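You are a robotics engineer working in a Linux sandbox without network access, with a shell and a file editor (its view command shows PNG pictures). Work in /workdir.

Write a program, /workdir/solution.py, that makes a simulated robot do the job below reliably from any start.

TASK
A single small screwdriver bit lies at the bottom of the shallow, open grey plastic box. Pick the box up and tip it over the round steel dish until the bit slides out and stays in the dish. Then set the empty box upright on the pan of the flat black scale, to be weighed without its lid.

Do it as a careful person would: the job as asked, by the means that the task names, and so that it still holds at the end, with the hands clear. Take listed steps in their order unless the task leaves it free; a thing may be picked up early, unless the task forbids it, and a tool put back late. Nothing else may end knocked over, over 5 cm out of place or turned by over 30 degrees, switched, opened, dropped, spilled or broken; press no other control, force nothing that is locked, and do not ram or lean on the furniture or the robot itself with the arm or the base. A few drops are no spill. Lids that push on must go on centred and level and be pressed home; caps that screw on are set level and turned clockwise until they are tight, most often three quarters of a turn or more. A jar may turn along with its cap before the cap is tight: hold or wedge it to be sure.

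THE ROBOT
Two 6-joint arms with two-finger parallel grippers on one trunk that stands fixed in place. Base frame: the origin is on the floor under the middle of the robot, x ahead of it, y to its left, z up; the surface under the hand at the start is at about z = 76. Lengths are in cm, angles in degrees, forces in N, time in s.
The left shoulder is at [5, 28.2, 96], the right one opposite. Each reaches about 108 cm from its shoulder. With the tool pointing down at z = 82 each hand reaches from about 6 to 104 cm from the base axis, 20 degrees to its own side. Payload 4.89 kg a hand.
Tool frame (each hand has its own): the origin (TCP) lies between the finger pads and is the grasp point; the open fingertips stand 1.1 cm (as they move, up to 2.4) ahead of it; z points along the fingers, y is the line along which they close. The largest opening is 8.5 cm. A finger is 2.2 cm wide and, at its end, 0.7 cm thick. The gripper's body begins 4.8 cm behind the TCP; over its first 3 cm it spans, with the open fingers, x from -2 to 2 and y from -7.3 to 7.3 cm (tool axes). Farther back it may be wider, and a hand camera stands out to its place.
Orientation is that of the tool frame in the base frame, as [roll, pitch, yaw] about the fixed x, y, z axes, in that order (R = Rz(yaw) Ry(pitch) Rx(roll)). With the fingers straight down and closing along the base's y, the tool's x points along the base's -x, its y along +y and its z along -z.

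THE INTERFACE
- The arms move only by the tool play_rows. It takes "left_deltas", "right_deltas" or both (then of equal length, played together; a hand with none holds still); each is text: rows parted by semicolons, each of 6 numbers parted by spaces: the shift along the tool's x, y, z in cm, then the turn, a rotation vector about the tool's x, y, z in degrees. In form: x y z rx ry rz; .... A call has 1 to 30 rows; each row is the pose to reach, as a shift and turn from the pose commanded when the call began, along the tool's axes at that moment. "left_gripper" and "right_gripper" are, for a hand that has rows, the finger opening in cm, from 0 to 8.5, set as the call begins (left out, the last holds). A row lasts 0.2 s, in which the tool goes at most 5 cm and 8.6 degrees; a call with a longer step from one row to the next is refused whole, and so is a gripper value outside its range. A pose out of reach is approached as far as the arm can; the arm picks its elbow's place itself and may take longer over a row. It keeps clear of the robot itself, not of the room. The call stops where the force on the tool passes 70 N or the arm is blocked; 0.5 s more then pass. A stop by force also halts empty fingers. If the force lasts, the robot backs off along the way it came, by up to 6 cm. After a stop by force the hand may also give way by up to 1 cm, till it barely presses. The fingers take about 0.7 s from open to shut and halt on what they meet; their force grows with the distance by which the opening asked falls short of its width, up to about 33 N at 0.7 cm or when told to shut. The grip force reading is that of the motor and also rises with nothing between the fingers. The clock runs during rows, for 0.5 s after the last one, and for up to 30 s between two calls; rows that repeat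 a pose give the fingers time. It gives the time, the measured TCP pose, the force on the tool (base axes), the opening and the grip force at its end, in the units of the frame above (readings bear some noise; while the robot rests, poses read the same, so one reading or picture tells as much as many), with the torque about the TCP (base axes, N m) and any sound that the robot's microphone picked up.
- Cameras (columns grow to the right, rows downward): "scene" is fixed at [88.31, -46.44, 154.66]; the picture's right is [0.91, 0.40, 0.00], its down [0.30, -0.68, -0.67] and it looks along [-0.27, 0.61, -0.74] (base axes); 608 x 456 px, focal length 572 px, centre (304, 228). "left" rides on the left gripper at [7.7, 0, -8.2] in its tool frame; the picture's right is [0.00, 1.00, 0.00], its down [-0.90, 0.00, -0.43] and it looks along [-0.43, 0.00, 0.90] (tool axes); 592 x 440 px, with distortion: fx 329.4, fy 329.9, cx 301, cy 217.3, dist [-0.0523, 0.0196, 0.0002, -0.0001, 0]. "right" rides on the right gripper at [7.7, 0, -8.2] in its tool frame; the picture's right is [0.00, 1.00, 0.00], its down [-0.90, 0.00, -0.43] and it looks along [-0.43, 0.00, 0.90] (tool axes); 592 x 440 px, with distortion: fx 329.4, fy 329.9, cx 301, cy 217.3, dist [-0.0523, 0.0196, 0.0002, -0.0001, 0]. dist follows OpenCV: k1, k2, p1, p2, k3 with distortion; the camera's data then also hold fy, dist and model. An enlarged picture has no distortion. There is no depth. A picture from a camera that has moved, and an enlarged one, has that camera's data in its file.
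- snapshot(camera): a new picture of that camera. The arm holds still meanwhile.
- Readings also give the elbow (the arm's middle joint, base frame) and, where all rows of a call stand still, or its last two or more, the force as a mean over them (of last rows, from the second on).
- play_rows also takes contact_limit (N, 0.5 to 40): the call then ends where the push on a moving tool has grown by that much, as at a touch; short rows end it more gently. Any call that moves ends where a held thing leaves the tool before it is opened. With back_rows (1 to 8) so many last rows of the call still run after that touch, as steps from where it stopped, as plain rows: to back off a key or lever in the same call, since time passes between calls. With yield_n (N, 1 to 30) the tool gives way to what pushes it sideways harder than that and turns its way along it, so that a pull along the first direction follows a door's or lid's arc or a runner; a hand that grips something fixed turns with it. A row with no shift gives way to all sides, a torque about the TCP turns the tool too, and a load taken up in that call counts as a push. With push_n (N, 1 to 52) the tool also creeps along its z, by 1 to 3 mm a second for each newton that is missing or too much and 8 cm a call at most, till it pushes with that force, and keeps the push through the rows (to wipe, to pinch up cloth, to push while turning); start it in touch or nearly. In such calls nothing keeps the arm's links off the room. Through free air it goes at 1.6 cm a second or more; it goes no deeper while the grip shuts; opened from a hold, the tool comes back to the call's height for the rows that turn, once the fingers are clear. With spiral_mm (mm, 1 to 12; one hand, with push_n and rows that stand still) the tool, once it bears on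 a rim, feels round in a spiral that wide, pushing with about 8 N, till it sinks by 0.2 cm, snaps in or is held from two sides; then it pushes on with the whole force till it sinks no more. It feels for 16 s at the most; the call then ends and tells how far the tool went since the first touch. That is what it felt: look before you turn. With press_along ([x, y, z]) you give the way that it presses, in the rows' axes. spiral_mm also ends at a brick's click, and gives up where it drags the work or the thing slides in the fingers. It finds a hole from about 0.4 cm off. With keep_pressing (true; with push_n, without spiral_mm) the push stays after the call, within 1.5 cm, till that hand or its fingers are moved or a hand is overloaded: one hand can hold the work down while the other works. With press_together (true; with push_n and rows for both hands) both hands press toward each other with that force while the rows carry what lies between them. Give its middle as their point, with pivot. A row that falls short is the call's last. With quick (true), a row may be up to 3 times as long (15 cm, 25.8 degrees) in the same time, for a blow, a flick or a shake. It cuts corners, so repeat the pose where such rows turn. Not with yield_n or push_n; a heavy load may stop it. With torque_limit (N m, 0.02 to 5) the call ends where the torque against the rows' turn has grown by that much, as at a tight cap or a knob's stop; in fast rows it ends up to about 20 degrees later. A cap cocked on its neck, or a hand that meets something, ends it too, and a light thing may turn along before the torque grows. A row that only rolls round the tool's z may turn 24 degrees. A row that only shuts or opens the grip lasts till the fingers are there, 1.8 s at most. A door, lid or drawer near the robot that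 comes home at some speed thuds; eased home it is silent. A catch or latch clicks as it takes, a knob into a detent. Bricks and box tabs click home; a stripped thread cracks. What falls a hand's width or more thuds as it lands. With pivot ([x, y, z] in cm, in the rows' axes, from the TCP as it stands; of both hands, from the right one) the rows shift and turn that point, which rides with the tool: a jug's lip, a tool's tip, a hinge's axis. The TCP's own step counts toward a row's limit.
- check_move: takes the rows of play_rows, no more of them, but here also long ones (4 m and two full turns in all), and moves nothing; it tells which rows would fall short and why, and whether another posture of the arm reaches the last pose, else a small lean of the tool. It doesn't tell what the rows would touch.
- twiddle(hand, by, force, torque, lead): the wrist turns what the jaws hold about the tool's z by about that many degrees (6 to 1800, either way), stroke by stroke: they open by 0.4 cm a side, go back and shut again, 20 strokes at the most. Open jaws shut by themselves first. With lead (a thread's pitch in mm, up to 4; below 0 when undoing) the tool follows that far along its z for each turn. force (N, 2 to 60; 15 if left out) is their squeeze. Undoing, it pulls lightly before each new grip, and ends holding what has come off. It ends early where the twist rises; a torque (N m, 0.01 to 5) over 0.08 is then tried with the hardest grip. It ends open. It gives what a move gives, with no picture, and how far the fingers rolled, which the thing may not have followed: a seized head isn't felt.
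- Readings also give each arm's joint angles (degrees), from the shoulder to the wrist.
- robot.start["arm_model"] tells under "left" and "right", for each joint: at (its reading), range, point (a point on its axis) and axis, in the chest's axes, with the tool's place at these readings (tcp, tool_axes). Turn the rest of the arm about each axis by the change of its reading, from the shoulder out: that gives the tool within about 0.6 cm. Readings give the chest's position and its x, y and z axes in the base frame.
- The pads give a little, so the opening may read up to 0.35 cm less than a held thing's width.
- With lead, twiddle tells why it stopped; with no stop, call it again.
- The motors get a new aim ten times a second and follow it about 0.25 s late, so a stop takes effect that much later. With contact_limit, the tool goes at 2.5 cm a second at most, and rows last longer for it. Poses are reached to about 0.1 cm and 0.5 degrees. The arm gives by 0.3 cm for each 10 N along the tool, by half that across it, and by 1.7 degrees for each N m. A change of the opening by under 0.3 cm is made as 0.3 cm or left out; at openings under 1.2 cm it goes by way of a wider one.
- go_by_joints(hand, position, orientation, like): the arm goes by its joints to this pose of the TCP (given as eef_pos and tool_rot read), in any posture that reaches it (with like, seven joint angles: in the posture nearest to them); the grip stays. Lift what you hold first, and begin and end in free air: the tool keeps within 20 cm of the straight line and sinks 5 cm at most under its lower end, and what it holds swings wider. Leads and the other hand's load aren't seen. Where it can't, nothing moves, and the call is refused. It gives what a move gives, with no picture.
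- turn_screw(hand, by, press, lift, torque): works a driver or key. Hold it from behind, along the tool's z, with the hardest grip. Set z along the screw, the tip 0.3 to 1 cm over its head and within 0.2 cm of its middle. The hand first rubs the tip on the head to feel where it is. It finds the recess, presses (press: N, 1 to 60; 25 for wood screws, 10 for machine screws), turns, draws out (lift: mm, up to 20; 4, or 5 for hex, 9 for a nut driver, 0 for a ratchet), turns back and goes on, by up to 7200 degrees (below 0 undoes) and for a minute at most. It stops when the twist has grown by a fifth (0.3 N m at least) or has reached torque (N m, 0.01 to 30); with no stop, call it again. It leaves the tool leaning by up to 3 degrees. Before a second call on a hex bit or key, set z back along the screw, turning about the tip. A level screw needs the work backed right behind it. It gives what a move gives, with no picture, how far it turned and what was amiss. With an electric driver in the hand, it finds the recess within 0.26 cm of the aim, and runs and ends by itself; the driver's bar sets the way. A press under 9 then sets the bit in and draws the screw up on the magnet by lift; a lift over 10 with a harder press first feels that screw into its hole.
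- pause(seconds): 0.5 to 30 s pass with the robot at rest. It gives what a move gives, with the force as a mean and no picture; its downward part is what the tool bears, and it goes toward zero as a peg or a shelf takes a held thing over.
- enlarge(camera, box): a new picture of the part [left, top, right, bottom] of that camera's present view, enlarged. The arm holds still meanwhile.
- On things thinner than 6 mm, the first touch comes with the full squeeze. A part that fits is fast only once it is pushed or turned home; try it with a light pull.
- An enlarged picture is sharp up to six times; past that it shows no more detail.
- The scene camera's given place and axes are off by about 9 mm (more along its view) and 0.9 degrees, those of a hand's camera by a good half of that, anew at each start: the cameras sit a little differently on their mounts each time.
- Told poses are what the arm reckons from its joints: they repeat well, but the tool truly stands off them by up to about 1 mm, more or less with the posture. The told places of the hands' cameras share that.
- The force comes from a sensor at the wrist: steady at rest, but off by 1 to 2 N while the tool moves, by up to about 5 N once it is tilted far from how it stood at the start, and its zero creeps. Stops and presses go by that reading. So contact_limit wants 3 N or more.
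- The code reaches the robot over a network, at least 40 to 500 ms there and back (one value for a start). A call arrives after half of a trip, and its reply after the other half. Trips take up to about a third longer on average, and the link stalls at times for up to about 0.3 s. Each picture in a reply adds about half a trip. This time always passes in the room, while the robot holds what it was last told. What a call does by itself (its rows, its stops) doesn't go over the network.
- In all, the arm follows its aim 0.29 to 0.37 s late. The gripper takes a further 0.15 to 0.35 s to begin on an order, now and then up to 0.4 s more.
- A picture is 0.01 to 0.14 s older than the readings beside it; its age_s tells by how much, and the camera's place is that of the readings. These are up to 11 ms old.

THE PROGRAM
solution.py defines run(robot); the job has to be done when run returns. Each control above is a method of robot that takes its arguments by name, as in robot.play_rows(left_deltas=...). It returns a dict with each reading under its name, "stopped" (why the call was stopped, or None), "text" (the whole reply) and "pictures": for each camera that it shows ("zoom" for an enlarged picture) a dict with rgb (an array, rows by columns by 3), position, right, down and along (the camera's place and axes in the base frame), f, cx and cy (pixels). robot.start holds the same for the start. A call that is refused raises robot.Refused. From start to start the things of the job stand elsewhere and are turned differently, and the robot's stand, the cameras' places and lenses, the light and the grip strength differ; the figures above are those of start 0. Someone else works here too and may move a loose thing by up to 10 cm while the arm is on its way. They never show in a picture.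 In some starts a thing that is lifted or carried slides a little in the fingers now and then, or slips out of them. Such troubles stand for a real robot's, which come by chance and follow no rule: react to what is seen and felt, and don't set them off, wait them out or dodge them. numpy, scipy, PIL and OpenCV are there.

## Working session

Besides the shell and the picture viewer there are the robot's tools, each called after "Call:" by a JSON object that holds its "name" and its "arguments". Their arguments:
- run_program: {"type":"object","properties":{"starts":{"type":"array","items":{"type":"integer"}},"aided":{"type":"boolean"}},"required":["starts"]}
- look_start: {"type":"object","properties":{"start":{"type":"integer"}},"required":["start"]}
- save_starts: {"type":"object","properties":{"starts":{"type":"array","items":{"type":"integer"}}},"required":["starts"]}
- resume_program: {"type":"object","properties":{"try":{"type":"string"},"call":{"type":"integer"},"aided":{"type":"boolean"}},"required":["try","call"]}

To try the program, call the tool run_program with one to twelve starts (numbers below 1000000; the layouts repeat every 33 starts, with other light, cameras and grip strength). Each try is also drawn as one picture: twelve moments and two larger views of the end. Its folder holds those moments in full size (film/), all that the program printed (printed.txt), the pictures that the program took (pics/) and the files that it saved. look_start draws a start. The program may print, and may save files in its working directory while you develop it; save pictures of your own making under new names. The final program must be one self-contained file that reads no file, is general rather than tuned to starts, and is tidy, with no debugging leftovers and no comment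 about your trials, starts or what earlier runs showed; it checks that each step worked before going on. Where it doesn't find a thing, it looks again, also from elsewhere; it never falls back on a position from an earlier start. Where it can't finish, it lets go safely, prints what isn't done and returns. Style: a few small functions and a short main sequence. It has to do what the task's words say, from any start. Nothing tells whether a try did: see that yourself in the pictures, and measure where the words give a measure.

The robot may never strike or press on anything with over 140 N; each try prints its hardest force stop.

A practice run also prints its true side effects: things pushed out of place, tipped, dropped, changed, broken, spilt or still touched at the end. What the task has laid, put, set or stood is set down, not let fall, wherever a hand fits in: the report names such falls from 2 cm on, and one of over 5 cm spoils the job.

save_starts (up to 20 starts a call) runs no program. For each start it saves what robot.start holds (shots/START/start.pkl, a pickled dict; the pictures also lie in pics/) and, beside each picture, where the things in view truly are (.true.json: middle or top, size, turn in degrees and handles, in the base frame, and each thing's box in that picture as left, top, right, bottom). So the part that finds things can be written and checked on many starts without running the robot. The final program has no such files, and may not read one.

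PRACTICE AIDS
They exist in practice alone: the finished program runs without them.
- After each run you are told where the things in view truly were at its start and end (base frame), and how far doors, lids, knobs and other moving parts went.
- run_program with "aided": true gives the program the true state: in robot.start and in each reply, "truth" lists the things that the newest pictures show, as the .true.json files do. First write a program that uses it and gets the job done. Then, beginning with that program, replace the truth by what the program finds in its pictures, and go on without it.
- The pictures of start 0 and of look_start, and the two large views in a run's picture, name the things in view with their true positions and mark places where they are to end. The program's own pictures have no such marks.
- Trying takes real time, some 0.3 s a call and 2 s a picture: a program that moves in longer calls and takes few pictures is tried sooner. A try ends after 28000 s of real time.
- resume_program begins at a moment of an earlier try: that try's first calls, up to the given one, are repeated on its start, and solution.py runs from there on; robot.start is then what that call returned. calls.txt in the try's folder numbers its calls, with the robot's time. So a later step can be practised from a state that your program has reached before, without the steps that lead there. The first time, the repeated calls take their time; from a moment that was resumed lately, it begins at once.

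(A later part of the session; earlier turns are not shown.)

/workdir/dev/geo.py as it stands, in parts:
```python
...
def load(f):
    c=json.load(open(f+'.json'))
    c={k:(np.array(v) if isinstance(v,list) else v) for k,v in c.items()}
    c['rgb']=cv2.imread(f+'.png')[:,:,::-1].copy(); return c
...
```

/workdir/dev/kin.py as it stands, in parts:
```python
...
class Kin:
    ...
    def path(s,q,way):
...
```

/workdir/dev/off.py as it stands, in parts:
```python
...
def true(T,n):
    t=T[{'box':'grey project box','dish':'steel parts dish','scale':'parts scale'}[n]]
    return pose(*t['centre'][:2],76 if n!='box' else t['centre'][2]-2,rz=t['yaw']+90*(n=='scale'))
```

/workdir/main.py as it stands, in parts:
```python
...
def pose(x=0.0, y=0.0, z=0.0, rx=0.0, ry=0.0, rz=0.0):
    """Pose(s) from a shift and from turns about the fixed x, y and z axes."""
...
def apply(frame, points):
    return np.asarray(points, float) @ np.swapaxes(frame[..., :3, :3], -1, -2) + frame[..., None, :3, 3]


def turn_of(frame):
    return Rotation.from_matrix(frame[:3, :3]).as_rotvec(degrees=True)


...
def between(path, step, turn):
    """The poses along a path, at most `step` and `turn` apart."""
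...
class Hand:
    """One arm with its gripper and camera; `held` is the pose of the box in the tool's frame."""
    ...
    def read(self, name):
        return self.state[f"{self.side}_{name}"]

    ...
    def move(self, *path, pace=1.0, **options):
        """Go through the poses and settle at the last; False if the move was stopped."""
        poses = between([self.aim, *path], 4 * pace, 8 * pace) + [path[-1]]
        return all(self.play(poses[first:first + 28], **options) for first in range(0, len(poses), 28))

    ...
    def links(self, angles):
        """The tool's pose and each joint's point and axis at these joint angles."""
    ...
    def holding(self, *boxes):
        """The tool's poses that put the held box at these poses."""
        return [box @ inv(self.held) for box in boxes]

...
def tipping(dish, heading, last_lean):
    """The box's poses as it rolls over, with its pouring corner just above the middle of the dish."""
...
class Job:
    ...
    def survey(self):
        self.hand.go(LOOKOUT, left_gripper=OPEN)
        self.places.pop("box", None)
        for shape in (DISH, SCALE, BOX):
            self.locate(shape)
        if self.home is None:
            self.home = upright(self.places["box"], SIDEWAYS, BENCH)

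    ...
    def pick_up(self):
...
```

```bash
cd /workdir && cat dev/wrap.py dev/stage.py dev/off.py dev/mont.py; ls runs; ls dev
```

```text
# ---- development wrapper
import pickle as _pk
_run = run
_out = open('trace.txt', 'w')
def note(*v):
    print(*[np.round(x, 2) if isinstance(x, (float, np.floating, np.ndarray)) else x for x in v], file=_out, flush=True)
class _Spy:
    def __init__(s, robot):
        s.r, s.start, s.Refused, s.log, s.T = robot, robot.start, robot.Refused, [], {}
        s.h = 9
        s.see(robot.start, robot.start); s.state = robot.start
    def see(s, r, st):
        for t in r.get('truth', []):
            n = t['name']
            if n in ('grey project box', 'steel parts dish', 'parts scale', 'parts scale pan', 'screwdriver bit'):
                c = t.get('centre', t.get('top')); o = s.T.get(n)
                if n == 'grey project box' and 6.2 < st['left_width'] < 7.6:
                    h = (GRIP @ inv(pose(*st['left_eef_pos'], *st['left_tool_rot'])) @ [*c, 1])[:3] - [0, 0, 2]
                    if norm(h - s.h) > .2: note('   TRUE held', h, t['tilt']); s.h = h
                elif o and n != 'screwdriver bit' and norm(np.subtract(c, o.get('centre', o.get('top')))) > .25:
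                    note('   TRUE moved', n, o.get('centre', o.get('top')), c, t['yaw'], t.get('tilt'), 'at', st['clock'])
                s.T[n] = t
    def __getattr__(s, name):
        def call(**k):
            r = getattr(s.r, name)(**k)
            if 'left_width' in r: s.state = r
            if r.get('stopped'): note('   stopped:', r['stopped'][:90])
            s.see(r, s.state)
            if r.get('pictures'): s.log.append((name, k, r['pictures'], {a: b for a, b in s.state.items() if a not in ('pictures', 'text')}, dict(s.T)))
            return r
        return call
def run(robot):
    spy = _Spy(robot)
    try: _run(spy)
    finally: _pk.dump(spy.log, open('log.pkl', 'wb'))


# ---- staging: let the box fall on its way
import os as _os
_rng = np.random.default_rng(int.from_bytes(_os.urandom(4), 'little'))
def _drop(hand, path, f):
    poses = between([hand.aim, *path], 1, 3)
    hand.go(poses[int(f * (len(poses) - 1))])
    note('   STAGED drop at', f, (hand.aim @ hand.held)[:3, 3])
    hand.set_opening(7.7); hand.set_opening(0)
    hand.robot.snapshot(camera='scene'); hand.look()
    b = hand.robot.T['grey project box']; note('   STAGED lies', b['centre'], b['yaw'], b['tilt'], 'bit', hand.robot.T.get('screwdriver bit', {}).get('centre'))
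    raise Setback('staged drop')
_arrive = Job.arrive_over_dish
_todo = [_rng.uniform(0.15, 0.9)]
def _arrive2(self, lean):
    if _todo:
        hand = self.hand
        boxes = next(w for w in (tipping(self.places['dish'], h, lean) for h in range(-70, -5, 8)) if hand.can_follow(*hand.holding(*w)))
        _drop(hand, hand.holding(*boxes[:3]), _todo.pop())
    return _arrive(self, lean)
Job.arrive_over_dish = _arrive2
import sys,glob,pickle,re
sys.path.insert(0,'/workdir')
import main
from main import *
np.set_printoptions(precision=2,suppress=True,linewidth=170)
def cam_err(d,side):
    l=[x for x in open(d+'/trace.txt') if x.startswith('calibrate '+side)][0]
    return np.array([float(v) for v in re.findall(r'-?\d+\.?\d*',l.split('[')[1])])
class Fake(Hand):
    def __init__(s,side,st,pic,err,T):
        s.side,s.state,s.pic,s.camera_error=side,st,pic,err;s.aim=s.tool();s.held=None
        if 6.5<s.read('width')<7.5:
            nom=s.aim@inv(GRIP);s.held=inv(GRIP)@pose(*((inv(nom)@[*T['grey project box']['centre'],1])[:3]-[0,0,2]))
    def look(s): return View(s.pic,s.aim[:3,:3]@s.camera_error)
def frames(d):
    e={s:cam_err(d,s) for s in('left','right')}
    for name,k,pics,st,T in pickle.load(open(d+'/log.pkl','rb')):
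        if name=='snapshot' and k['camera']!='scene': yield Fake(k['camera'],st,pics[k['camera']],e[k['camera']],T),T
def true(T,n):
    t=T[{'box':'grey project box','dish':'steel parts dish','scale':'parts scale'}[n]]
    return pose(*t['centre'][:2],76 if n!='box' else t['centre'][2]-2,rz=t['yaw']+90*(n=='scale'))
import cv2,glob,numpy as np,sys,os
def mont(fs,out='/workdir/pics/v.jpg',w=4,size=(456,342)):
    ims=[]
    for f in fs:
        i=cv2.resize(cv2.imread(f),size,interpolation=cv2.INTER_AREA); cv2.putText(i,'/'.join(f.split('/')[-3::2])[-26:-4],(4,18),0,.55,(0,255,255),1); ims.append(i)
    while len(ims)%w: ims.append(ims[0]*0)
    cv2.imwrite(out,np.vstack([np.hstack(ims[i:i+w]) for i in range(0,len(ims),w)]))
if __name__=='__main__':
    fs=[f for a in sys.argv[1:] for f in sorted(glob.glob(a))]
    mont(fs,w=int(os.environ.get('W',4)),size=(int(os.environ.get('S',456)),int(os.environ.get('S',456))*3//4))
003_start0
004_start0
005_start0
005_start1
005_start2
005_start3
005_start4
005_start5
005_start6
005_start7
006_start4
006_start8
007_start4
007_start8
008_start10
008_start11
008_start12
008_start13
008_start14
008_start15
008_start16
008_start17
008_start18
008_start19
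008_start20
008_start9
009_start12
009_start16
009_start19
010_start21
010_start22
010_start23
010_start24
010_start25
010_start26
010_start27
010_start28
010_start29
010_start30
011_start21
012_start22
012_start23
012_start24
012_start25
012_start26
012_start27
012_start28
012_start29
012_start30
012_start31
012_start32
012_start33
base.py
bits.pkl
fing.py
geo.py
kin.py
main_v1.py
main_v2.py
mont.py
off.py
rect.py
stage.py
stage_look.py
t1.py
t10.py
t11.py
t2.py
t3.py
t4.py
t5.py
t6.py
t7.py
t8.py
t9.py
tr.py
vision.py
wrap.py
```

```bash
cd /workdir && ls runs/012_start33 runs/012_start33/pics runs/012_start33/film; cat runs/012_start33/trace.txt; cat runs/012_start33/printed.txt; grep -h "^bit" runs/012_*/trace.txt | tr '\n' ' '
```

```text
runs/012_start33:
calls.txt
film
film.png
log.pkl
pics
printed.txt
solution.py
trace.txt

runs/012_start33/film:
00_0s.png
01_5s.png
02_10s.png
03_10s.png
04_17s.png
05_23s.png
06_30s.png
07_37s.png
08_46s.png
09_46s.png
10_52s.png
11_53s.png

runs/012_start33/pics:
000_left.json
000_left.png
000_right.json
000_right.png
000_scene.json
000_scene.png
002_left.json
002_left.png
003_left.json
003_left.png
004_left.json
004_left.png
007_left.json
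007_left.png
010_left.json
010_left.png
014_left.json
014_left.png
016_left.json
016_left.png
018_left.json
018_left.png
021_left.json
021_left.png
022_left.json
022_left.png
028_left.json
028_left.png
029_left.json
029_left.png
031_left.json
031_left.png
032_left.json
032_left.png
037_left.json
037_left.png
038_left.json
038_left.png
040_left.json
040_left.png
041_left.json
041_left.png
042_zoom.json
042_zoom.png
calibrate left 0.69 [ 0.43 -0.06 -0.98]
calibrate right 0.68 [ 0.56 -0.21 -1.03]
spot dish [0.74] [ 8.981e+01 -4.000e-02  7.600e+01] 6.42
spot scale [0.74] [77.89 14.62 76.  ] 0.48
spot box [0.84] [72.68 -4.14 76.  ] 89.8
spot box [0.92, 0.91] [72.89 -4.19 76.  ] 89.58
spot box [0.9, 0.9] [72.91 -4.22 76.  ] 89.43
   TRUE held [-0.02  0.11 -0.04] 0
grip 0.78 [ 0.12 -0.11  0.04] [ 0. -0.  0.] 6.99
grip 0.78 [ 0.14 -0.08  0.04] [-0. -0. -0.] 6.99
grip 0.81 [ 0.19 -0.09  0.04] [-0.  0.  0.] 6.99
grip 0.77 [ 0.23 -0.14 -0.16] [0. 0. 0.] 6.99
spot dish [0.75, 0.75] [89.75 -0.16 76.  ] 1.45
grip 0.77 [ 0.22 -0.1  -0.15] [-0.  0.  0.] 6.99
bit 0.02
grip 0.83 [ 0.14 -0.11 -0.01] [-0.  0.  0.] 6.99
spot scale [0.77, 0.77] [77.75 14.19 76.  ] -0.65
   stopped: stopped in row 19 (left hand): the force on the tool changed by as much as was asked; the 
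touch True [79.71 14.66 77.82]
spot box [0.85, 0.95] [79.71 14.57 77.8 ] -90.08
spot scale [0.8, 0.8] [77.81 14.72 76.  ] -0.39
off the pan's middle 0.18
spot dish [0.67, 0.67] [ 8.989e+01 -5.000e-02  7.600e+01] 5.76
bit 0.11
bit 0.01 bit 0.12 bit 0.01 bit 0.08 bit 0.01 bit 0.09 bit 0.01 bit 0.12 bit 0.01 bit 0.13 bit 0.01 bit 0.13 bit 0.01 bit 0.12 bit 0.01 bit 0.11 bit 0.02 bit 0.08 bit 0.01 bit 0.11 bit 0.02 bit 0.1 bit 0.02 bit 0.11 
```

View /workdir/runs/012_start33/pics/042_zoom.png

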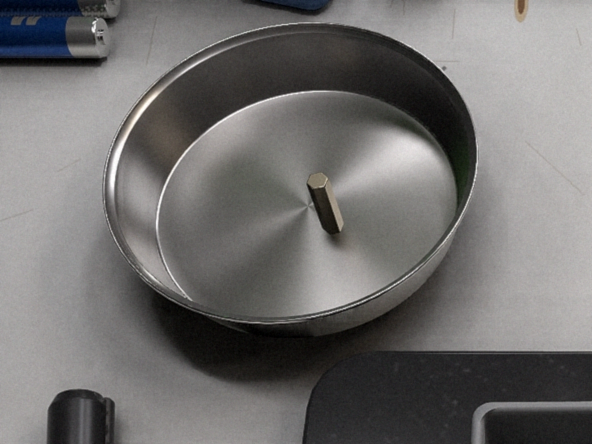

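View /workdir/runs/012_start33/film.png

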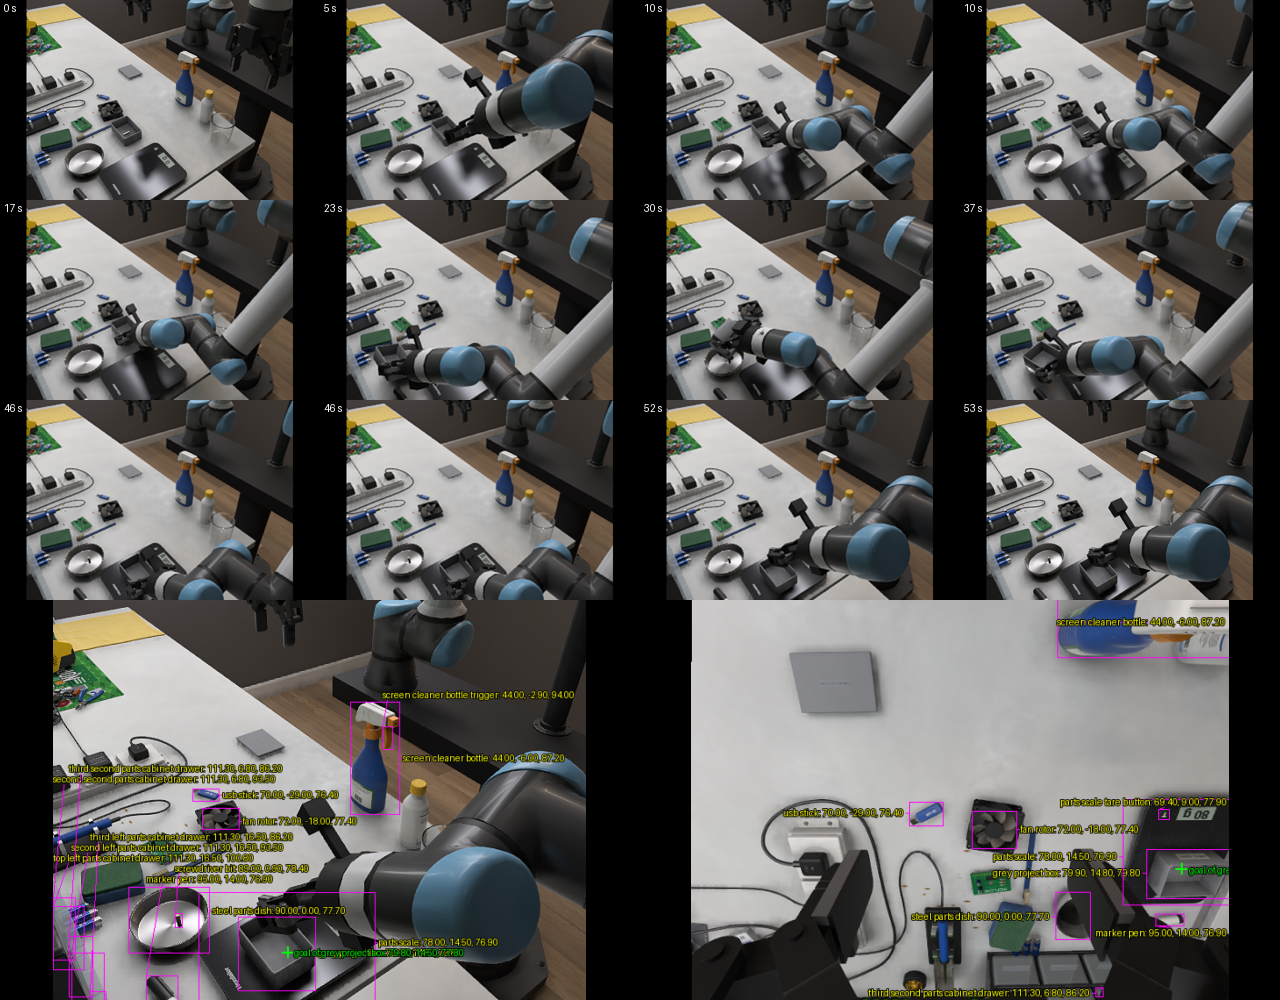

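```bash
cd /workdir && python3 - <<'E'
import json,glob,pickle,numpy as np
T={}
for f in sorted(glob.glob('shots/0/**/*.true.json',recursive=True)):
    d=json.load(open(f))
    d=d if isinstance(d,list) else d.get('things',d)
    for t in d: T[t['name']]=t
b=np.array(T['grey project box']['centre'])
for n,t in T.items():
    c=np.array(t.get('centre',t.get('top')))
    print(f"{n:45s}",np.round(c-[b[0],b[1],76],1),t.get('size'),t.get('yaw'))
s=pickle.load(open('shots/0/start.pkl','rb'))
print(s['arm_model']['left'])
E
cat dev/kin.py | head -60
```

```text
grey project box                              [0. 0. 2.] [10.0, 7.0, 4.0] -90.0
steel parts dish                              [17.   4.   1.7] [12.0, 11.7, 3.4] -90.0
parts scale pan                               [ 6.8 18.5  1.8] [14.6, 14.0] -90.0
screen cleaner bottle trigger                 [-29.    1.1  18. ] None None
lid                                           [-28.   11.   12.7] [2.8, 2.8, 1.8] -90.0
rinsing glass                                 [-25.   21.    4.6] [8.0, 7.8, 9.2] -90.0
screen cleaner bottle                         [-29.   -2.   11.2] [9.9, 5.2, 22.5] -90.0
alcohol bottle                                [-28.   11.    6.6] [4.8, 4.8, 13.3] -90.0
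usb stick                                     [ -3.  -25.    0.4] [5.8, 1.8, 0.9] -60.0
fan rotor                                     [ -1.  -14.    1.4] None None
computer fan                                  [ -0.8 -14.    1.3] [8.0, 8.4, 2.5] -100.0
project box lid                               [-23.  -36.    0.5] [10.6, 7.6, 1.0] -90.0
parts scale tare button                       [-3.6 13.   1.9] None None
parts scale                                   [ 5.  18.5  0.9] [17.0, 22.0, 1.8] -90.0
screwdriver bit                               [0.  0.  0.7] [0.7, 0.6, 2.5] -90.0
soldering station plug                        [  4.  -43.    3.3] [3.6, 4.0, 4.3] 0.0
{'at': [4.35, 1.3, 0.0, 95.96, 97.28, 89.95, 4.29], 'range': [[-170.0, 170.0], [-95.0, 112.0], [0.0, 0.0], [2.0, 164.0], [-66.0, 273.0], [-170.0, 170.0], [-175.0, 175.0]], 'point': [[6.0, 42.0, 0.0], [4.95, 28.24, 0.0], [4.95, 28.24, 0.0], [6.91, 41.23, 42.49], [45.68, 38.28, 37.53], [44.72, 25.62, 37.53], [54.7, 24.85, 27.54]], 'axis': [[0.0, 0.0, -1.0], [0.0758, 0.9971, 0.0], [0.0, 0.0, 0.0], [0.0758, 0.9971, 0.0], [-0.0758, -0.9971, 0.0], [0.9971, -0.0758, 0.0003], [-0.0002, 0.001, 1.0]], 'slides': [False, False, False, False, False, False, False], 'tcp': [54.7, 24.84, 13.33], 'tool_axes': [[-1.0, 0.001, -0.0002], [0.001, 1.0, -0.001], [0.0002, -0.001, -1.0]]}
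import numpy as np, pickle
from scipy.spatial.transform import Rotation as Rot
from base import tool
S=pickle.load(open('/workdir/shots/0/start.pkl','rb'))
class Kin:
    def __init__(s,side,S=S):
        m=S['arm_model'][side]; k=[0,1,3,4,5,6]
        s.at=np.array(m['at'])[k]; s.rng=np.array(m['range'])[k]
        s.pt=np.array(m['point'])[k]+S['chest position']; s.ax=np.array(m['axis'])[k]
        s.tcp=np.array(m['tcp'])+S['chest position']; s.R=Rot.from_matrix(np.array(m['tool_axes']).T)
    def fk(s,q):
        R=np.eye(3);t=np.zeros(3);P=[];A=[]
        for p,a,d in zip(s.pt,s.ax,np.radians(q-s.at)):
            P.append(R@p+t);A.append(R@a)
            r=Rot.from_rotvec(a*d).as_matrix()
            t=t+R@(p-r@p);R=R@r
        return R@s.tcp+t,Rot.from_matrix(R)*s.R,np.array(P),np.array(A)
    def ik(s,q,p,r):
        for i in range(30):
            c,R,P,A=s.fk(q)
            e=np.r_[p-c,20*(r*R.inv()).as_rotvec()]
            if np.linalg.norm(e)<.02: break
            J=np.c_[np.cross(A,c-P),20*A].T
            q=np.clip(q+np.clip(np.degrees(np.linalg.solve(J.T@J+.5*np.eye(6),J.T@e)),-10,10),*s.rng.T)
        return q,np.linalg.norm(e)
    def path(s,q,way):
        out=[]
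        p,r=s.fk(q)[:2]
        for a,b in way:
            a=np.array(a,float);w=(r.inv()*b).as_rotvec()
            n=int(max(np.linalg.norm(a-p)/3,np.degrees(np.linalg.norm(w))/6))+1
            for k in range(1,n+1):
                q,e=s.ik(q,p+(a-p)*k/n,r*Rot.from_rotvec(w*k/n)); out.append((q,e))
            p,r=a,b
        return out
```

```bash
cd /workdir/dev && cat > sim.py <<'E'
"""Kinematic stand-in: follows the program's moves and measures link clearance against upright cylinders/boxes."""
import sys,pickle,importlib,os
sys.path.insert(0,'/workdir')
import main
from main import *
np.set_printoptions(precision=1,suppress=True,linewidth=170)
S=pickle.load(open('/workdir/shots/0/start.pkl','rb'))
class R: start=S; Refused=KeyError
_H={s:Hand(R,s) for s in('left','right')}
def obstacles(b):
    o={'glass':('c',b[0]-25,b[1]+21,4,9.2),'alc':('c',b[0]-28,b[1]+11,2.4,13.4),'spray':('b',b[0]-29,b[1]-2,2.6,5,22.5),
       'cab':('b',b[0]+31+10,b[1]+5,10,20,28),'bench':('b',0,0,500,500,0)}
    return o
def dist(o,P):
    if o[0]=='c': h=np.maximum(np.hypot(P[:,0]-o[1],P[:,1]-o[2])-o[3],0)
    else: h=np.hypot(np.maximum(abs(P[:,0]-o[1])-o[3],0),np.maximum(abs(P[:,1]-o[2])-o[4],0))
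    return np.hypot(h,np.maximum(P[:,2]-76-o[-1],0))
def balls(h,q):
    tool,p,a=h.links(q);z=tool[:3,2]
    L=lambda A,B,r:np.c_[np.linspace(A,B,12),np.full(12,r)]
    w1=p[3];w2=p[4];w3=p[5]
    f=w1+a[3]*-12.7*0
    n=(p[3]-p[4]);n/=norm(n)
    cam=apply(tool,[(x,y,zz) for x in(6,10) for y in(-2,2) for zz in(-7,-11)])
    return {'fore':L(p[2],p[3],4.2),'w1':L(p[3]+n*3,p[4],4.2),'w2':L(p[4],p[5],4.2),'w3':L(p[5]-z*2.5,tool[:3,3]-z*9,4.2),'cam':np.c_[cam,np.zeros(len(cam))]}
class SimHand(Hand):
    def __init__(s,side,obs):
        s.__dict__.update(_H[side].__dict__);s.state=dict(S);s.obs=obs;s.worst={};s.q=np.array(s.read('joint angles'))[s.joints];s.t=s.aim;s.short=0;s.tag=''
    def tool(s): return s.t
    def play(s,poses,**o):
        for goal in poses:
            for _ in range(5):
                tool,points,axes=s.links(s.q)
                miss=np.r_[goal[:3,3]-tool[:3,3],turn_of(goal@inv(tool))]
                if norm(miss)<.05: break
                J=np.c_[np.radians(np.cross(axes,tool[:3,3]-points)),axes].T
                s.q=np.clip(s.q+np.clip(np.linalg.lstsq(J,miss,rcond=None)[0],-20,20),*s.limits.T)
            s.short=max(s.short,norm(miss))
            for ln,B in balls(s,s.q).items():
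                for on,ob in s.obs.items():
                    d=(dist(ob,B[:,:3])-B[:,3]).min()
                    if d<s.worst.get(on,(99,))[0]: s.worst[on]=(round(float(d),1),ln,s.tag)
        s.aim=s.t=poses[-1];j=np.zeros(7);j[s.joints]=s.q;s.state[s.side+'_joint angles']=j;s.state['stopped']=None
        return True
class SimJob(Job):
    def __init__(s,b,dbox=(0,0,0),ddish=(0,0),dscale=(0,0)):
        s.hand=SimHand('left',obstacles(b));s.eye=None;s.home=None;s.emptied=False;s.places={}
        s.true={'box':pose(b[0]+dbox[0],b[1]+dbox[1],76,rz=-90+dbox[2]),'dish':pose(b[0]+17+ddish[0],b[1]+4+ddish[1],76),'scale':pose(b[0]+5+dscale[0],b[1]+18.5+dscale[1],76)}
        s.hand.look=lambda **k:type('V',(),{'shows_bit':lambda *a:False})()
    def locate(s,shape): s.places[shape.name]=s.true[shape.name];return s.places[shape.name]
    def check_grip(s): return 0
def trial(b,**k):
    j=SimJob(b,**k)
    try:
        for step in('survey','pick_up','pour','weigh'):
            j.hand.tag=step;getattr(j,step)()
        r='ok'
    except Setback as e: r=f'{step}: {e}'
    return r,round(j.hand.short,1),{k:v for k,v in j.hand.worst.items() if v[0]<3}
if __name__=='__main__':
    for b in((73,-4),(73,-14),(83,-4),(83,-14)):
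        for k in [{},*[dict(dbox=d) for d in((-10,0,0),(-7,7,0),(-7,-5,0),(5,-3,0),(-8,0,25),(-8,0,-25),(0,0,25),(0,0,-25))],*[dict(ddish=d) for d in((4,0),(-8,-4),(5,5),(-3,-6))],*[dict(dscale=d) for d in((-10,0),(-8,5),(2,5),(-9,-4))]]:
            print(b,k,*trial(b,**k))
E
OMP_NUM_THREADS=1 OPENBLAS_NUM_THREADS=1 python3 sim.py
```

```text
(73, -4) {} ok 0.0 {}
(73, -4) {'dbox': (-10, 0, 0)} ok 0.0 {'glass': (1.8, 'w2', 'pick_up')}
(73, -4) {'dbox': (-7, 7, 0)} ok 0.0 {}
(73, -4) {'dbox': (-7, -5, 0)} ok 0.0 {}
(73, -4) {'dbox': (5, -3, 0)} ok 0.0 {}
(73, -4) {'dbox': (-8, 0, 25)} ok 0.0 {'glass': (-2.3, 'w2', 'pick_up')}
(73, -4) {'dbox': (-8, 0, -25)} ok 0.0 {}
(73, -4) {'dbox': (0, 0, 25)} ok 0.0 {'glass': (0.5, 'w2', 'pick_up')}
(73, -4) {'dbox': (0, 0, -25)} ok 0.0 {}
(73, -4) {'ddish': (4, 0)} ok 0.0 {'cab': (2.3, 'w3', 'pour')}
(73, -4) {'ddish': (-8, -4)} ok 0.0 {}
(73, -4) {'ddish': (5, 5)} ok 0.0 {'cab': (1.3, 'w3', 'pour')}
(73, -4) {'ddish': (-3, -6)} ok 0.0 {}
(73, -4) {'dscale': (-10, 0)} ok 0.0 {}
(73, -4) {'dscale': (-8, 5)} ok 0.0 {}
(73, -4) {'dscale': (2, 5)} ok 0.0 {}
(73, -4) {'dscale': (-9, -4)} ok 0.0 {}
(73, -14) {} ok 0.0 {}
(73, -14) {'dbox': (-10, 0, 0)} ok 0.0 {'glass': (1.1, 'w2', 'pick_up')}
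(73, -14) {'dbox': (-7, 7, 0)} ok 0.0 {}
(73, -14) {'dbox': (-7, -5, 0)} ok 0.0 {'glass': (2.7, 'w2', 'pick_up')}
(73, -14) {'dbox': (5, -3, 0)} ok 0.0 {}
(73, -14) {'dbox': (-8, 0, 25)} ok 0.0 {'glass': (-3.0, 'w1', 'pick_up')}
(73, -14) {'dbox': (-8, 0, -25)} ok 0.0 {}
(73, -14) {'dbox': (0, 0, 25)} ok 0.0 {'glass': (1.1, 'w2', 'pick_up')}
(73, -14) {'dbox': (0, 0, -25)} ok 0.0 {}
(73, -14) {'ddish': (4, 0)} ok 0.0 {}
(73, -14) {'ddish': (-8, -4)} ok 0.0 {}
(73, -14) {'ddish': (5, 5)} ok 0.0 {}
(73, -14) {'ddish': (-3, -6)} ok 0.0 {}
(73, -14) {'dscale': (-10, 0)} ok 0.0 {}
(73, -14) {'dscale': (-8, 5)} ok 0.0 {}
(73, -14) {'dscale': (2, 5)} ok 0.0 {}
(73, -14) {'dscale': (-9, -4)} ok 0.0 {}
(83, -4) {} ok 0.0 {}
(83, -4) {'dbox': (-10, 0, 0)} ok 0.0 {'glass': (2.0, 'w2', 'pick_up')}
(83, -4) {'dbox': (-7, 7, 0)} ok 0.0 {}
(83, -4) {'dbox': (-7, -5, 0)} ok 0.0 {}
(83, -4) {'dbox': (5, -3, 0)} ok 0.0 {}
(83, -4) {'dbox': (-8, 0, 25)} ok 0.0 {'glass': (-2.2, 'w1', 'pick_up')}
(83, -4) {'dbox': (-8, 0, -25)} ok 0.0 {}
(83, -4) {'dbox': (0, 0, 25)} ok 0.0 {'glass': (0.4, 'w1', 'pick_up')}
(83, -4) {'dbox': (0, 0, -25)} ok 10.6 {}
(83, -4) {'ddish': (4, 0)} ok 0.0 {}
(83, -4) {'ddish': (-8, -4)} ok 0.0 {}
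(83, -4) {'ddish': (5, 5)} ok 0.0 {}
(83, -4) {'ddish': (-3, -6)} ok 0.0 {}
(83, -4) {'dscale': (-10, 0)} ok 0.0 {}
(83, -4) {'dscale': (-8, 5)} ok 0.0 {}
(83, -4) {'dscale': (2, 5)} ok 0.0 {}
(83, -4) {'dscale': (-9, -4)} ok 0.0 {}
(83, -14) {} ok 0.0 {}
(83, -14) {'dbox': (-10, 0, 0)} ok 0.0 {'glass': (1.2, 'w1', 'pick_up')}
(83, -14) {'dbox': (-7, 7, 0)} ok 0.0 {}
(83, -14) {'dbox': (-7, -5, 0)} ok 0.0 {'glass': (2.7, 'w2', 'pick_up')}
(83, -14) {'dbox': (5, -3, 0)} ok 0.0 {}
(83, -14) {'dbox': (-8, 0, 25)} ok 0.0 {'glass': (-2.8, 'w1', 'pick_up')}
(83, -14) {'dbox': (-8, 0, -25)} ok 0.0 {}
(83, -14) {'dbox': (0, 0, 25)} ok 0.0 {'glass': (0.9, 'w2', 'pick_up')}
(83, -14) {'dbox': (0, 0, -25)} pour: the dish is out of reach 60.0 {'bench': (-4.2, 'w2', 'pick_up')}
(83, -14) {'ddish': (4, 0)} pour: the dish is out of reach 0.0 {}
(83, -14) {'ddish': (-8, -4)} ok 0.0 {}
(83, -14) {'ddish': (5, 5)} pour: the dish is out of reach 0.0 {}
(83, -14) {'ddish': (-3, -6)} pour: the dish is out of reach 0.0 {}
(83, -14) {'dscale': (-10, 0)} ok 0.0 {}
(83, -14) {'dscale': (-8, 5)} ok 0.0 {}
(83, -14) {'dscale': (2, 5)} ok 0.0 {}
(83, -14) {'dscale': (-9, -4)} ok 0.0 {}
```

```bash
cd /workdir/dev && cat > t12.py <<'E'
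from sim import *
def why(h,path):
    angles=h.q.copy();A=[];W=[];M=[]
    for goal in between([h.aim,*path],5,10):
        for _ in range(4):
            tool,points,axes=h.links(angles)
            miss=np.r_[goal[:3,3]-tool[:3,3],turn_of(goal@inv(tool))]
            J=np.c_[np.radians(np.cross(axes,tool[:3,3]-points)),axes].T
            angles=angles+np.clip(np.linalg.lstsq(J,miss,rcond=None)[0],-20,20)
        A.append(angles);W.append(points[3,2]-76);M.append(norm(miss))
    A=np.array(A);return A.min(0),A.max(0),round(min(W),1),round(max(M),1)
for dd in((0,0),(4,0),(5,5),(-3,-6)):
    j=SimJob((83,-14),ddish=dd);j.survey();j.pick_up()
    for hd in range(-62,20,8):
        print(dd,hd,*why(j.hand,j.hand.holding(*tipping(j.places['dish'],hd,70))))
E
OMP_NUM_THREADS=1 OPENBLAS_NUM_THREADS=1 python3 t12.py
```

```text
(0, 0) -62 [  8.5  68.  -18.4 112.5  42.4 -11.5] [ 13.4 114.9  46.8 168.7  51.3 141.2] -2.8 31.0
(0, 0) -54 [  9.5  67.2 -19.1 137.5  43.3  -5.7] [ 14.5 115.3  49.  177.3  57.4 150.1] 1.9 30.7
(0, 0) -46 [ 10.8  66.2 -17.7 135.6  43.4  -1. ] [ 16.4 113.5  51.1 181.6  64.3 158. ] 11.0 3.1
(0, 0) -38 [ 12.4  65.7  15.2 144.6  43.5   3.1] [ 18.5  88.1  53.  177.5  71.8 165.2] 10.9 0.0
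(0, 0) -30 [ 14.3  65.3  22.4 145.2  43.6   6.8] [ 20.7  85.7  55.2 178.1  81.3 172. ] 10.9 0.0
(0, 0) -22 [ 14.9  65.   18.1 147.1  44.2  10.4] [ 22.9  87.8  57.1 177.7  90.9 178.6] 10.9 0.0
(0, 0) -14 [ 15.1  64.6  -0.4 147.2  44.2  13.9] [ 25.1  96.6  58.7 177.1 100.5 185.1] 10.9 0.0
(0, 0) -6 [ 15.2  64.3   1.5 147.3  44.2  17.6] [ 27.2  96.1  59.7 176.2 109.9 191.8] 10.6 3.0
(0, 0) 2 [ 15.3  64.1 -19.9 141.7  44.2  21.7] [ 29.  117.1  60.3 175.4 119.  199. ] -3.8 31.4
(0, 0) 10 [ 15.4  64.  -22.3 147.4  44.2  26.4] [ 30.6 106.1  60.7 182.9 127.7 206.8] -2.4 30.4
(0, 0) 18 [ 15.6  63.9 -11.  142.3  44.6  32.2] [ 31.9 100.1  60.9 175.9 136.  215.6] -1.4 30.6
(4, 0) -62 [  8.2  68.6 -13.9 118.4  41.9 -11.9] [ 13.6 105.7  45.  158.4  51.  140.8] 13.8 16.3
(4, 0) -54 [  9.1  68.  -14.3 127.2  42.6  -6.1] [ 13.8 100.6  46.9 162.4  57.  149.6] -3.5 42.0
(4, 0) -46 [ 10.3  67.4 -16.4 135.8  43.4  -1.3] [ 15.6 114.2  48.6 183.   63.9 157.5] 11.0 22.5
(4, 0) -38 [ 11.8  66.6 -17.5 140.4  43.5   2.8] [ 17.6 110.3  50.4 171.5  71.3 164.7] -3.5 31.6
(4, 0) -30 [ 13.6  66.1 -17.9 138.9  43.6   6.5] [ 19.8 115.2  51.5 181.2  80.4 171.5] 1.7 33.3
(4, 0) -22 [ 14.8  65.8 -30.5 143.   44.2  10. ] [ 21.9 114.4  52.9 180.4  90.  178. ] -1.1 31.2
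(4, 0) -14 [ 15.   65.5 -16.1 146.4  44.2  13.5] [ 24.  113.9  54.2 182.1  99.4 184.5] 10.2 21.3
(4, 0) -6 [ 15.1  65.3 -33.1 145.   44.2  17.1] [ 26.  111.2  55.5 180.6 108.8 191.1] -5.2 38.0
(4, 0) 2 [ 15.3  65.2 -35.2 140.1  44.2  21.1] [ 27.8 112.9  56.3 180.  117.9 198.1] -6.3 41.1
(4, 0) 10 [ 15.4  65.1 -27.9 137.   44.2  25.7] [ 29.4 107.1  57.  172.6 126.6 205.8] -1.7 31.0
(4, 0) 18 [ 15.5  65.  -19.9 112.8  44.6  31.3] [ 30.7 112.4  57.4 172.8 134.9 214.4] 5.0 25.8
(5, 5) -62 [  5.1  67.6 -17.1 130.6  40.4 -14.3] [ 13.2 112.9  46.8 173.5  49.1 137.5] 12.6 16.2
(5, 5) -54 [  5.9  67.5 -11.7 132.8  42.3  -7.9] [ 13.   99.7  47.8 170.9  54.8 146.7] -3.5 41.6
(5, 5) -46 [  7.   66.9 -18.3 124.6  43.1  -2.8] [ 13.2 113.6  49.5 179.   61.4 154.9] -0.7 35.6
(5, 5) -38 [  8.5  66.2 -19.3 130.5  43.2   1.5] [ 14.3 114.3  51.1 182.9  68.7 162.3] -2.8 33.7
(5, 5) -30 [ 10.3  65.7 -28.8 144.   43.3   5.3] [ 16.4 109.8  52.5 176.9  77.3 169.2] -2.9 31.0
(5, 5) -22 [ 12.2  65.4 -20.  142.3  43.9   8.9] [ 18.6 115.5  54.1 181.7  86.8 175.8] 11.0 31.2
(5, 5) -14 [ 14.3  65.2 -25.8 146.   44.   12.3] [ 20.7 116.2  55.8 182.2  96.4 182.3] -2.8 36.1
(5, 5) -6 [ 14.7  65.  -12.7 146.5  44.   15.9] [ 22.8 108.5  57.1 179.1 105.8 188.9] -2.6 31.1
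(5, 5) 2 [ 14.9  64.8 -15.4 144.   44.   19.8] [ 24.7 112.5  58.  173.3 115.  195.8] -0.2 25.8
(5, 5) 10 [ 15.   64.6 -34.6 141.   44.   24.2] [ 26.3 111.6  58.7 179.3 123.9 203.3] -6.5 41.0
(5, 5) 18 [ 15.2  64.6 -26.  136.2  44.4  29.4] [ 27.7 106.7  59.  174.3 132.3 211.5] -3.1 35.2
(-3, -6) -62 [ 12.6  69.  -17.9 133.9  43.8  -8.7] [ 17.2 114.6  45.4 167.4  53.9 145.4] -0.6 32.6
(-3, -6) -54 [ 13.7  67.3 -15.6 129.1  43.8  -3.4] [ 18.9 113.2  49.1 173.9  60.4 153.8] 7.7 30.2
(-3, -6) -46 [ 15.   66.3  -9.8 144.7  43.8   1. ] [ 20.9  99.3  51.1 174.   67.6 161.3] 7.9 12.5
(-3, -6) -38 [ 15.2  65.8  15.3 145.4  43.9   4.8] [ 23.1  88.5  52.9 176.1  76.  168.3] 10.9 0.0
(-3, -6) -30 [ 15.3  65.4  17.  145.9  43.9   8.4] [ 25.3  88.3  55.  175.7  85.6 175. ] 10.9 0.0
(-3, -6) -22 [ 15.5  65.1   6.4 147.7  44.5  11.9] [ 27.5  93.3  56.8 175.8  95.2 181.5] 10.9 0.0
(-3, -6) -14 [ 15.6  64.8 -24.6 147.8  44.5  15.5] [ 29.6 108.   58.2 175.2 104.7 188.1] -3.1 30.9
(-3, -6) -6 [ 15.7  64.5  -9.9 147.8  44.4  19.3] [ 31.6 100.9  59.2 174.6 114.  195. ] -2.9 30.7
(-3, -6) 2 [ 15.8  64.3 -16.7 147.9  44.4  23.7] [ 33.3 103.9  59.8 182.5 122.9 202.4] 10.0 4.7
(-3, -6) 10 [ 15.9  64.2 -16.3 143.8  44.4  28.8] [ 34.8 109.3  60.1 175.4 131.5 210.6] -1.7 30.0
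(-3, -6) 18 [ 16.   64.1 -24.4 122.8  44.8  35.2] [ 35.9 119.2  60.3 175.3 139.5 219.8] -2.1 34.0
```

```bash
cd /workdir && python3 - <<'E'
import json,glob,pickle,numpy as np,collections
L=collections.defaultdict(list)
for k in range(40):
    T={}
    for f in sorted(glob.glob(f'shots/{k}/**/*.true.json',recursive=True)):
        d=json.load(open(f)); d=d if isinstance(d,list) else d.get('things',d)
        for t in d: T[t['name']]=t
    s=pickle.load(open(f'shots/{k}/start.pkl','rb'))
    L[tuple(T['grey project box']['centre'][:2])].append((k,tuple(np.round(s['chest position'],1))))
for k,v in sorted(L.items()): print(k,[x[0] for x in v], set(x[1] for x in v))
E
```

```text
(73.0, -14.0) [3, 10, 16, 22, 36] {(np.float64(0.0), np.float64(-0.0), np.float64(96.0))}
(73.0, -9.0) [6, 13, 19, 25, 28, 30, 39] {(np.float64(-0.0), np.float64(0.0), np.float64(96.0))}
(73.0, -4.0) [0, 33] {(np.float64(0.0), np.float64(-0.0), np.float64(96.0))}
(78.0, -14.0) [2, 9, 15, 21, 35] {(np.float64(-0.0), np.float64(0.0), np.float64(96.0))}
(78.0, -9.0) [7, 14, 20, 26, 29, 31, 32] {(np.float64(-0.0), np.float64(0.0), np.float64(96.0))}
(78.0, -4.0) [1, 8, 34] {(np.float64(0.0), np.float64(-0.0), np.float64(96.0))}
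(83.0, -9.0) [4, 11, 17, 23, 37] {(np.float64(-0.0), np.float64(-0.0), np.float64(96.0))}
(83.0, -4.0) [5, 12, 18, 24, 27, 38] {(np.float64(-0.0), np.float64(-0.0), np.float64(96.0))}
```

```bash
cd /workdir/dev && cat > t13.py <<'E'
from sim import *
j=SimJob((83,-9));j.survey();j.pick_up();h=j.hand
for hd in(-46,-30):
  q=h.q.copy();a=h.aim
  for b in tipping(j.places['dish'],hd,70):
    h.move(*h.holding(b));print(hd,h.q,h.aim[:3,3],b[:3,3],h.links(h.q)[1][3])
  h.q=q;h.aim=h.t=a
for b in((83,-9),(83,-4),(78,-14)):
  for dd in((0,0),(2,0),(4,0),(6,0),(5,5),(-3,-6),(3,-4)): print(b,dd,*trial(b,ddish=dd))
E
OMP_NUM_THREADS=1 OPENBLAS_NUM_THREADS=1 python3 t13.py
```

```text
-46 [  9.2  69.4  48.9 163.9  61.8 155.3] [97.4  2.  84.7] [99.   0.4 82.2] [79.2 29.4 92.4]
-46 [  7.8  74.2  39.3 162.7  59.2 126.2] [100.7   3.   85.9] [102.7   1.4  83.7] [82.1 30.9 91.9]
-46 [  7.4  77.8  31.9 161.5  57.9 107.4] [102.5   2.9  86.9] [104.7   1.3  84.9] [83.7 31.1 91.7]
-46 [  7.6  81.8  24.7 161.1  57.1  89. ] [103.6   2.2  87.4] [106.    0.5  85.6] [84.9 30.8 91. ]
-46 [  8.2  84.8  19.7 162.3  56.7  71. ] [103.9   1.   87.7] [106.4  -0.8  86.2] [85.4 29.9 90. ]
-46 [  9.   86.3  18.6 165.9  56.7  53.1] [103.4  -0.5  87.7] [105.9  -2.4  86.5] [85.2 28.7 88.7]
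-46 [ 10.1  85.   22.5 171.8  57.   35.3] [102.1  -2.2  88.2] [104.6  -4.2  87.3] [84.4 27.3 87.9]
-46 [ 11.5  82.6  28.1 177.   57.9  16.8] [100.3  -4.   88.4] [102.8  -6.2  87.7] [83.1 25.6 87.5]
-46 [ 13.   80.4  33.6 180.6  59.3  -2.5] [98.4 -5.8 88. ] [100.8  -8.1  87.3] [81.6 23.8 87.1]
-30 [ 13.6  66.5  56.1 173.4  77.1 169.8] [95.5  1.  84.7] [97.5 -0.1 82.2] [75.8 24.4 91.8]
-30 [ 11.6  69.2  51.  174.6  74.8 139.4] [98.5  2.9 85.9] [100.8   1.9  83.7] [78.  26.6 91.4]
-30 [ 10.9  71.4  46.6 174.9  73.8 119.8] [100.2   3.3  86.9] [102.7   2.3  84.9] [79.4 27.1 91.2]
-30 [ 10.9  74.   42.  175.6  73.4 100.5] [101.5   2.9  87.4] [104.2   2.   85.6] [80.6 26.9 90.5]
-30 [ 11.4  76.4  38.2 176.9  73.5  81.5] [102.1   1.9  87.7] [105.    0.8  86.2] [81.3 26.1 89.6]
-30 [ 12.5  78.6  35.6 179.2  74.1  62.8] [102.    0.3  87.7] [105.   -0.9  86.5] [81.5 24.6 88.4]
-30 [ 13.9  79.4  35.  182.3  75.1  44. ] [101.2  -1.7  88.2] [104.2  -3.   87.3] [81.1 22.8 87.7]
-30 [ 15.6  79.4  35.3 184.2  76.5  25. ] [100.   -4.   88.4] [103.   -5.4  87.7] [80.4 20.6 87.3]
-30 [ 17.4  79.4  36.1 185.1  78.2   5.7] [98.7 -6.2 88. ] [101.6  -7.8  87.3] [79.4 18.3 86.9]
(83, -9) (0, 0) ok 0.0 {}
(83, -9) (2, 0) ok 0.0 {}
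(83, -9) (4, 0) pour: the dish is out of reach 0.0 {}
(83, -9) (6, 0) pour: the dish is out of reach 0.0 {}
(83, -9) (5, 5) pour: the dish is out of reach 0.0 {}
(83, -9) (-3, -6) ok 0.0 {}
(83, -9) (3, -4) pour: the dish is out of reach 0.0 {}
(83, -4) (0, 0) ok 0.0 {}
(83, -4) (2, 0) ok 0.0 {}
(83, -4) (4, 0) ok 0.0 {}
(83, -4) (6, 0) pour: the dish is out of reach 0.0 {}
(83, -4) (5, 5) ok 0.0 {}
(83, -4) (-3, -6) ok 0.0 {}
(83, -4) (3, -4) pour: the dish is out of reach 0.0 {}
(78, -14) (0, 0) ok 0.0 {}
(78, -14) (2, 0) ok 0.0 {}
(78, -14) (4, 0) ok 0.0 {}
(78, -14) (6, 0) pour: the dish is out of reach 0.0 {}
(78, -14) (5, 5) ok 0.0 {}
(78, -14) (-3, -6) ok 0.0 {}
(78, -14) (3, -4) pour: the dish is out of reach 0.0 {}
```

```bash
cd /workdir && python3 - <<'E'
import pickle,numpy as np,glob
L=pickle.load(open('runs/011_start21/log.pkl','rb'))
print(L[-1][4]['grey project box'])
print(L[0][4]['grey project box'])
for d in sorted(glob.glob('runs/012*')):
    T=pickle.load(open(d+'/log.pkl','rb'))[-1][4]
    print(np.round(np.subtract(T['screwdriver bit']['centre'],T['steel parts dish']['centre']),1),end=' ')
E
grep -a STAGED runs/*/trace.txt; cat runs/012_start23/trace.txt | head -40
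```

```text
{'name': 'grey project box', 'centre': [102.1, -1.9, 78.0], 'size': [10.0, 7.0, 4.0], 'yaw': -25.0, 'tilt': 0, 'foot_top_z': [76.0, 80.0]}
{'name': 'grey project box', 'centre': [78.0, -14.0, 78.0], 'size': [10.0, 7.0, 4.0], 'yaw': -90.0, 'tilt': 0, 'foot_top_z': [76.0, 80.0]}
[-0.8  2.3 -0.3] [-2.2  0.4 -0.3] [-2.2  0.7 -0.3] [-2.9  0.3 -0.3] [-0.8  0.9 -0.3] [ 2.1 -1.8 -0.3] [-2.3  1.7 -0.3] [-1.6 -0.8 -0.3] [-1.9 -0.4 -0.3] [-2.9 -1.1 -0.3] [-1.2 -0.1 -0.3] [-1.   0.9  0.7] runs/011_start21/trace.txt:   STAGED drop at 0.73 [97.45 -3.89 83.25]
runs/011_start21/trace.txt:   STAGED lies [102.1, -1.9, 78.0] -25.0 0 bit [101.3, 0.9, 76.7]
calibrate left 0.73 [ 0.28 -0.03  0.24]
calibrate right 0.71 [0.18 0.37 0.58]
spot dish [0.64] [100.28  -5.92  76.  ] -2.56
spot scale [0.76] [87.82  9.11 76.  ] 0.67
spot box [0.91] [ 82.9  -10.18  76.  ] 89.33
spot box [0.93, 0.93] [83.1  -9.53 76.  ] 90.0
spot box [0.88, 0.87] [82.82 -9.51 76.  ] 89.93
   TRUE held [-0.31  0.04 -0.07] 0
grip 0.74 [ 0.18 -0.02  0.  ] [ 0. -0.  0.] 7.32
   TRUE held [ 0.21 -0.03 -2.04] 0
grip 0.81 [ 0.58  0.01 -1.87] [-0.  0.  0.] 7.0
   stopped: stopped in row 25 (left hand): the force on the tool changed by as much as was asked; the 
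touch True [ 82.94 -10.18  76.18]
spot dish [0.63, 0.63] [100.22  -6.18  76.  ] 0.77
spot scale [0.73, 0.73] [87.85  9.14 76.  ] 0.21
spot box [0.87] [ 82.93 -11.04  76.  ] 90.51
spot box [0.92, 0.92] [ 83.08 -10.31  76.  ] 90.4
spot box [0.88, 0.87] [ 82.81 -10.32  76.  ] 90.62
   TRUE held [-0.12  0.09 -0.02] 0
grip 0.72 [ 0.31 -0.01 -0.03] [-0. -0.  0.] 7.12
grip 0.72 [ 0.26 -0.06 -0.09] [-0. -0. -0.] 7.12
grip 0.73 [ 0.23 -0.04 -0.03] [-0. -0. -0.] 7.12
grip 0.75 [ 0.21 -0.06  0.04] [-0.  0. -0.] 7.12
spot dish [0.72, 0.72] [100.08  -5.59  76.  ] -2.47
   TRUE held [0.26 0.03 0.14] 119
   TRUE held [0.54 0.02 0.36] 4
grip 0.76 [ 0.81 -0.17  0.74] [-0.  0. -0.] 7.0
bit 0.01
grip 0.73 [ 0.87 -0.18  0.67] [-0.  0.  0.] 7.0
spot scale [0.82, 0.82] [87.79  8.84 76.  ] -0.94
   stopped: stopped in row 16 (left hand): the force on the tool changed by as much as was asked; the 
touch True [89.57  9.11 78.55]
   TRUE moved grey project box [89.7, 9.5, 80.2] [89.8, 9.6, 79.8] -90.0 0 at 78.8
spot box [0.81, 0.93] [89.71  9.   77.8 ] -90.25
spot scale [0.8, 0.8] [87.94  9.12 76.  ] 0.28
off the pan's middle 0.14
spot dish [0.69, 0.69] [99.86 -5.64 76.  ] -0.54
bit 0.08
```

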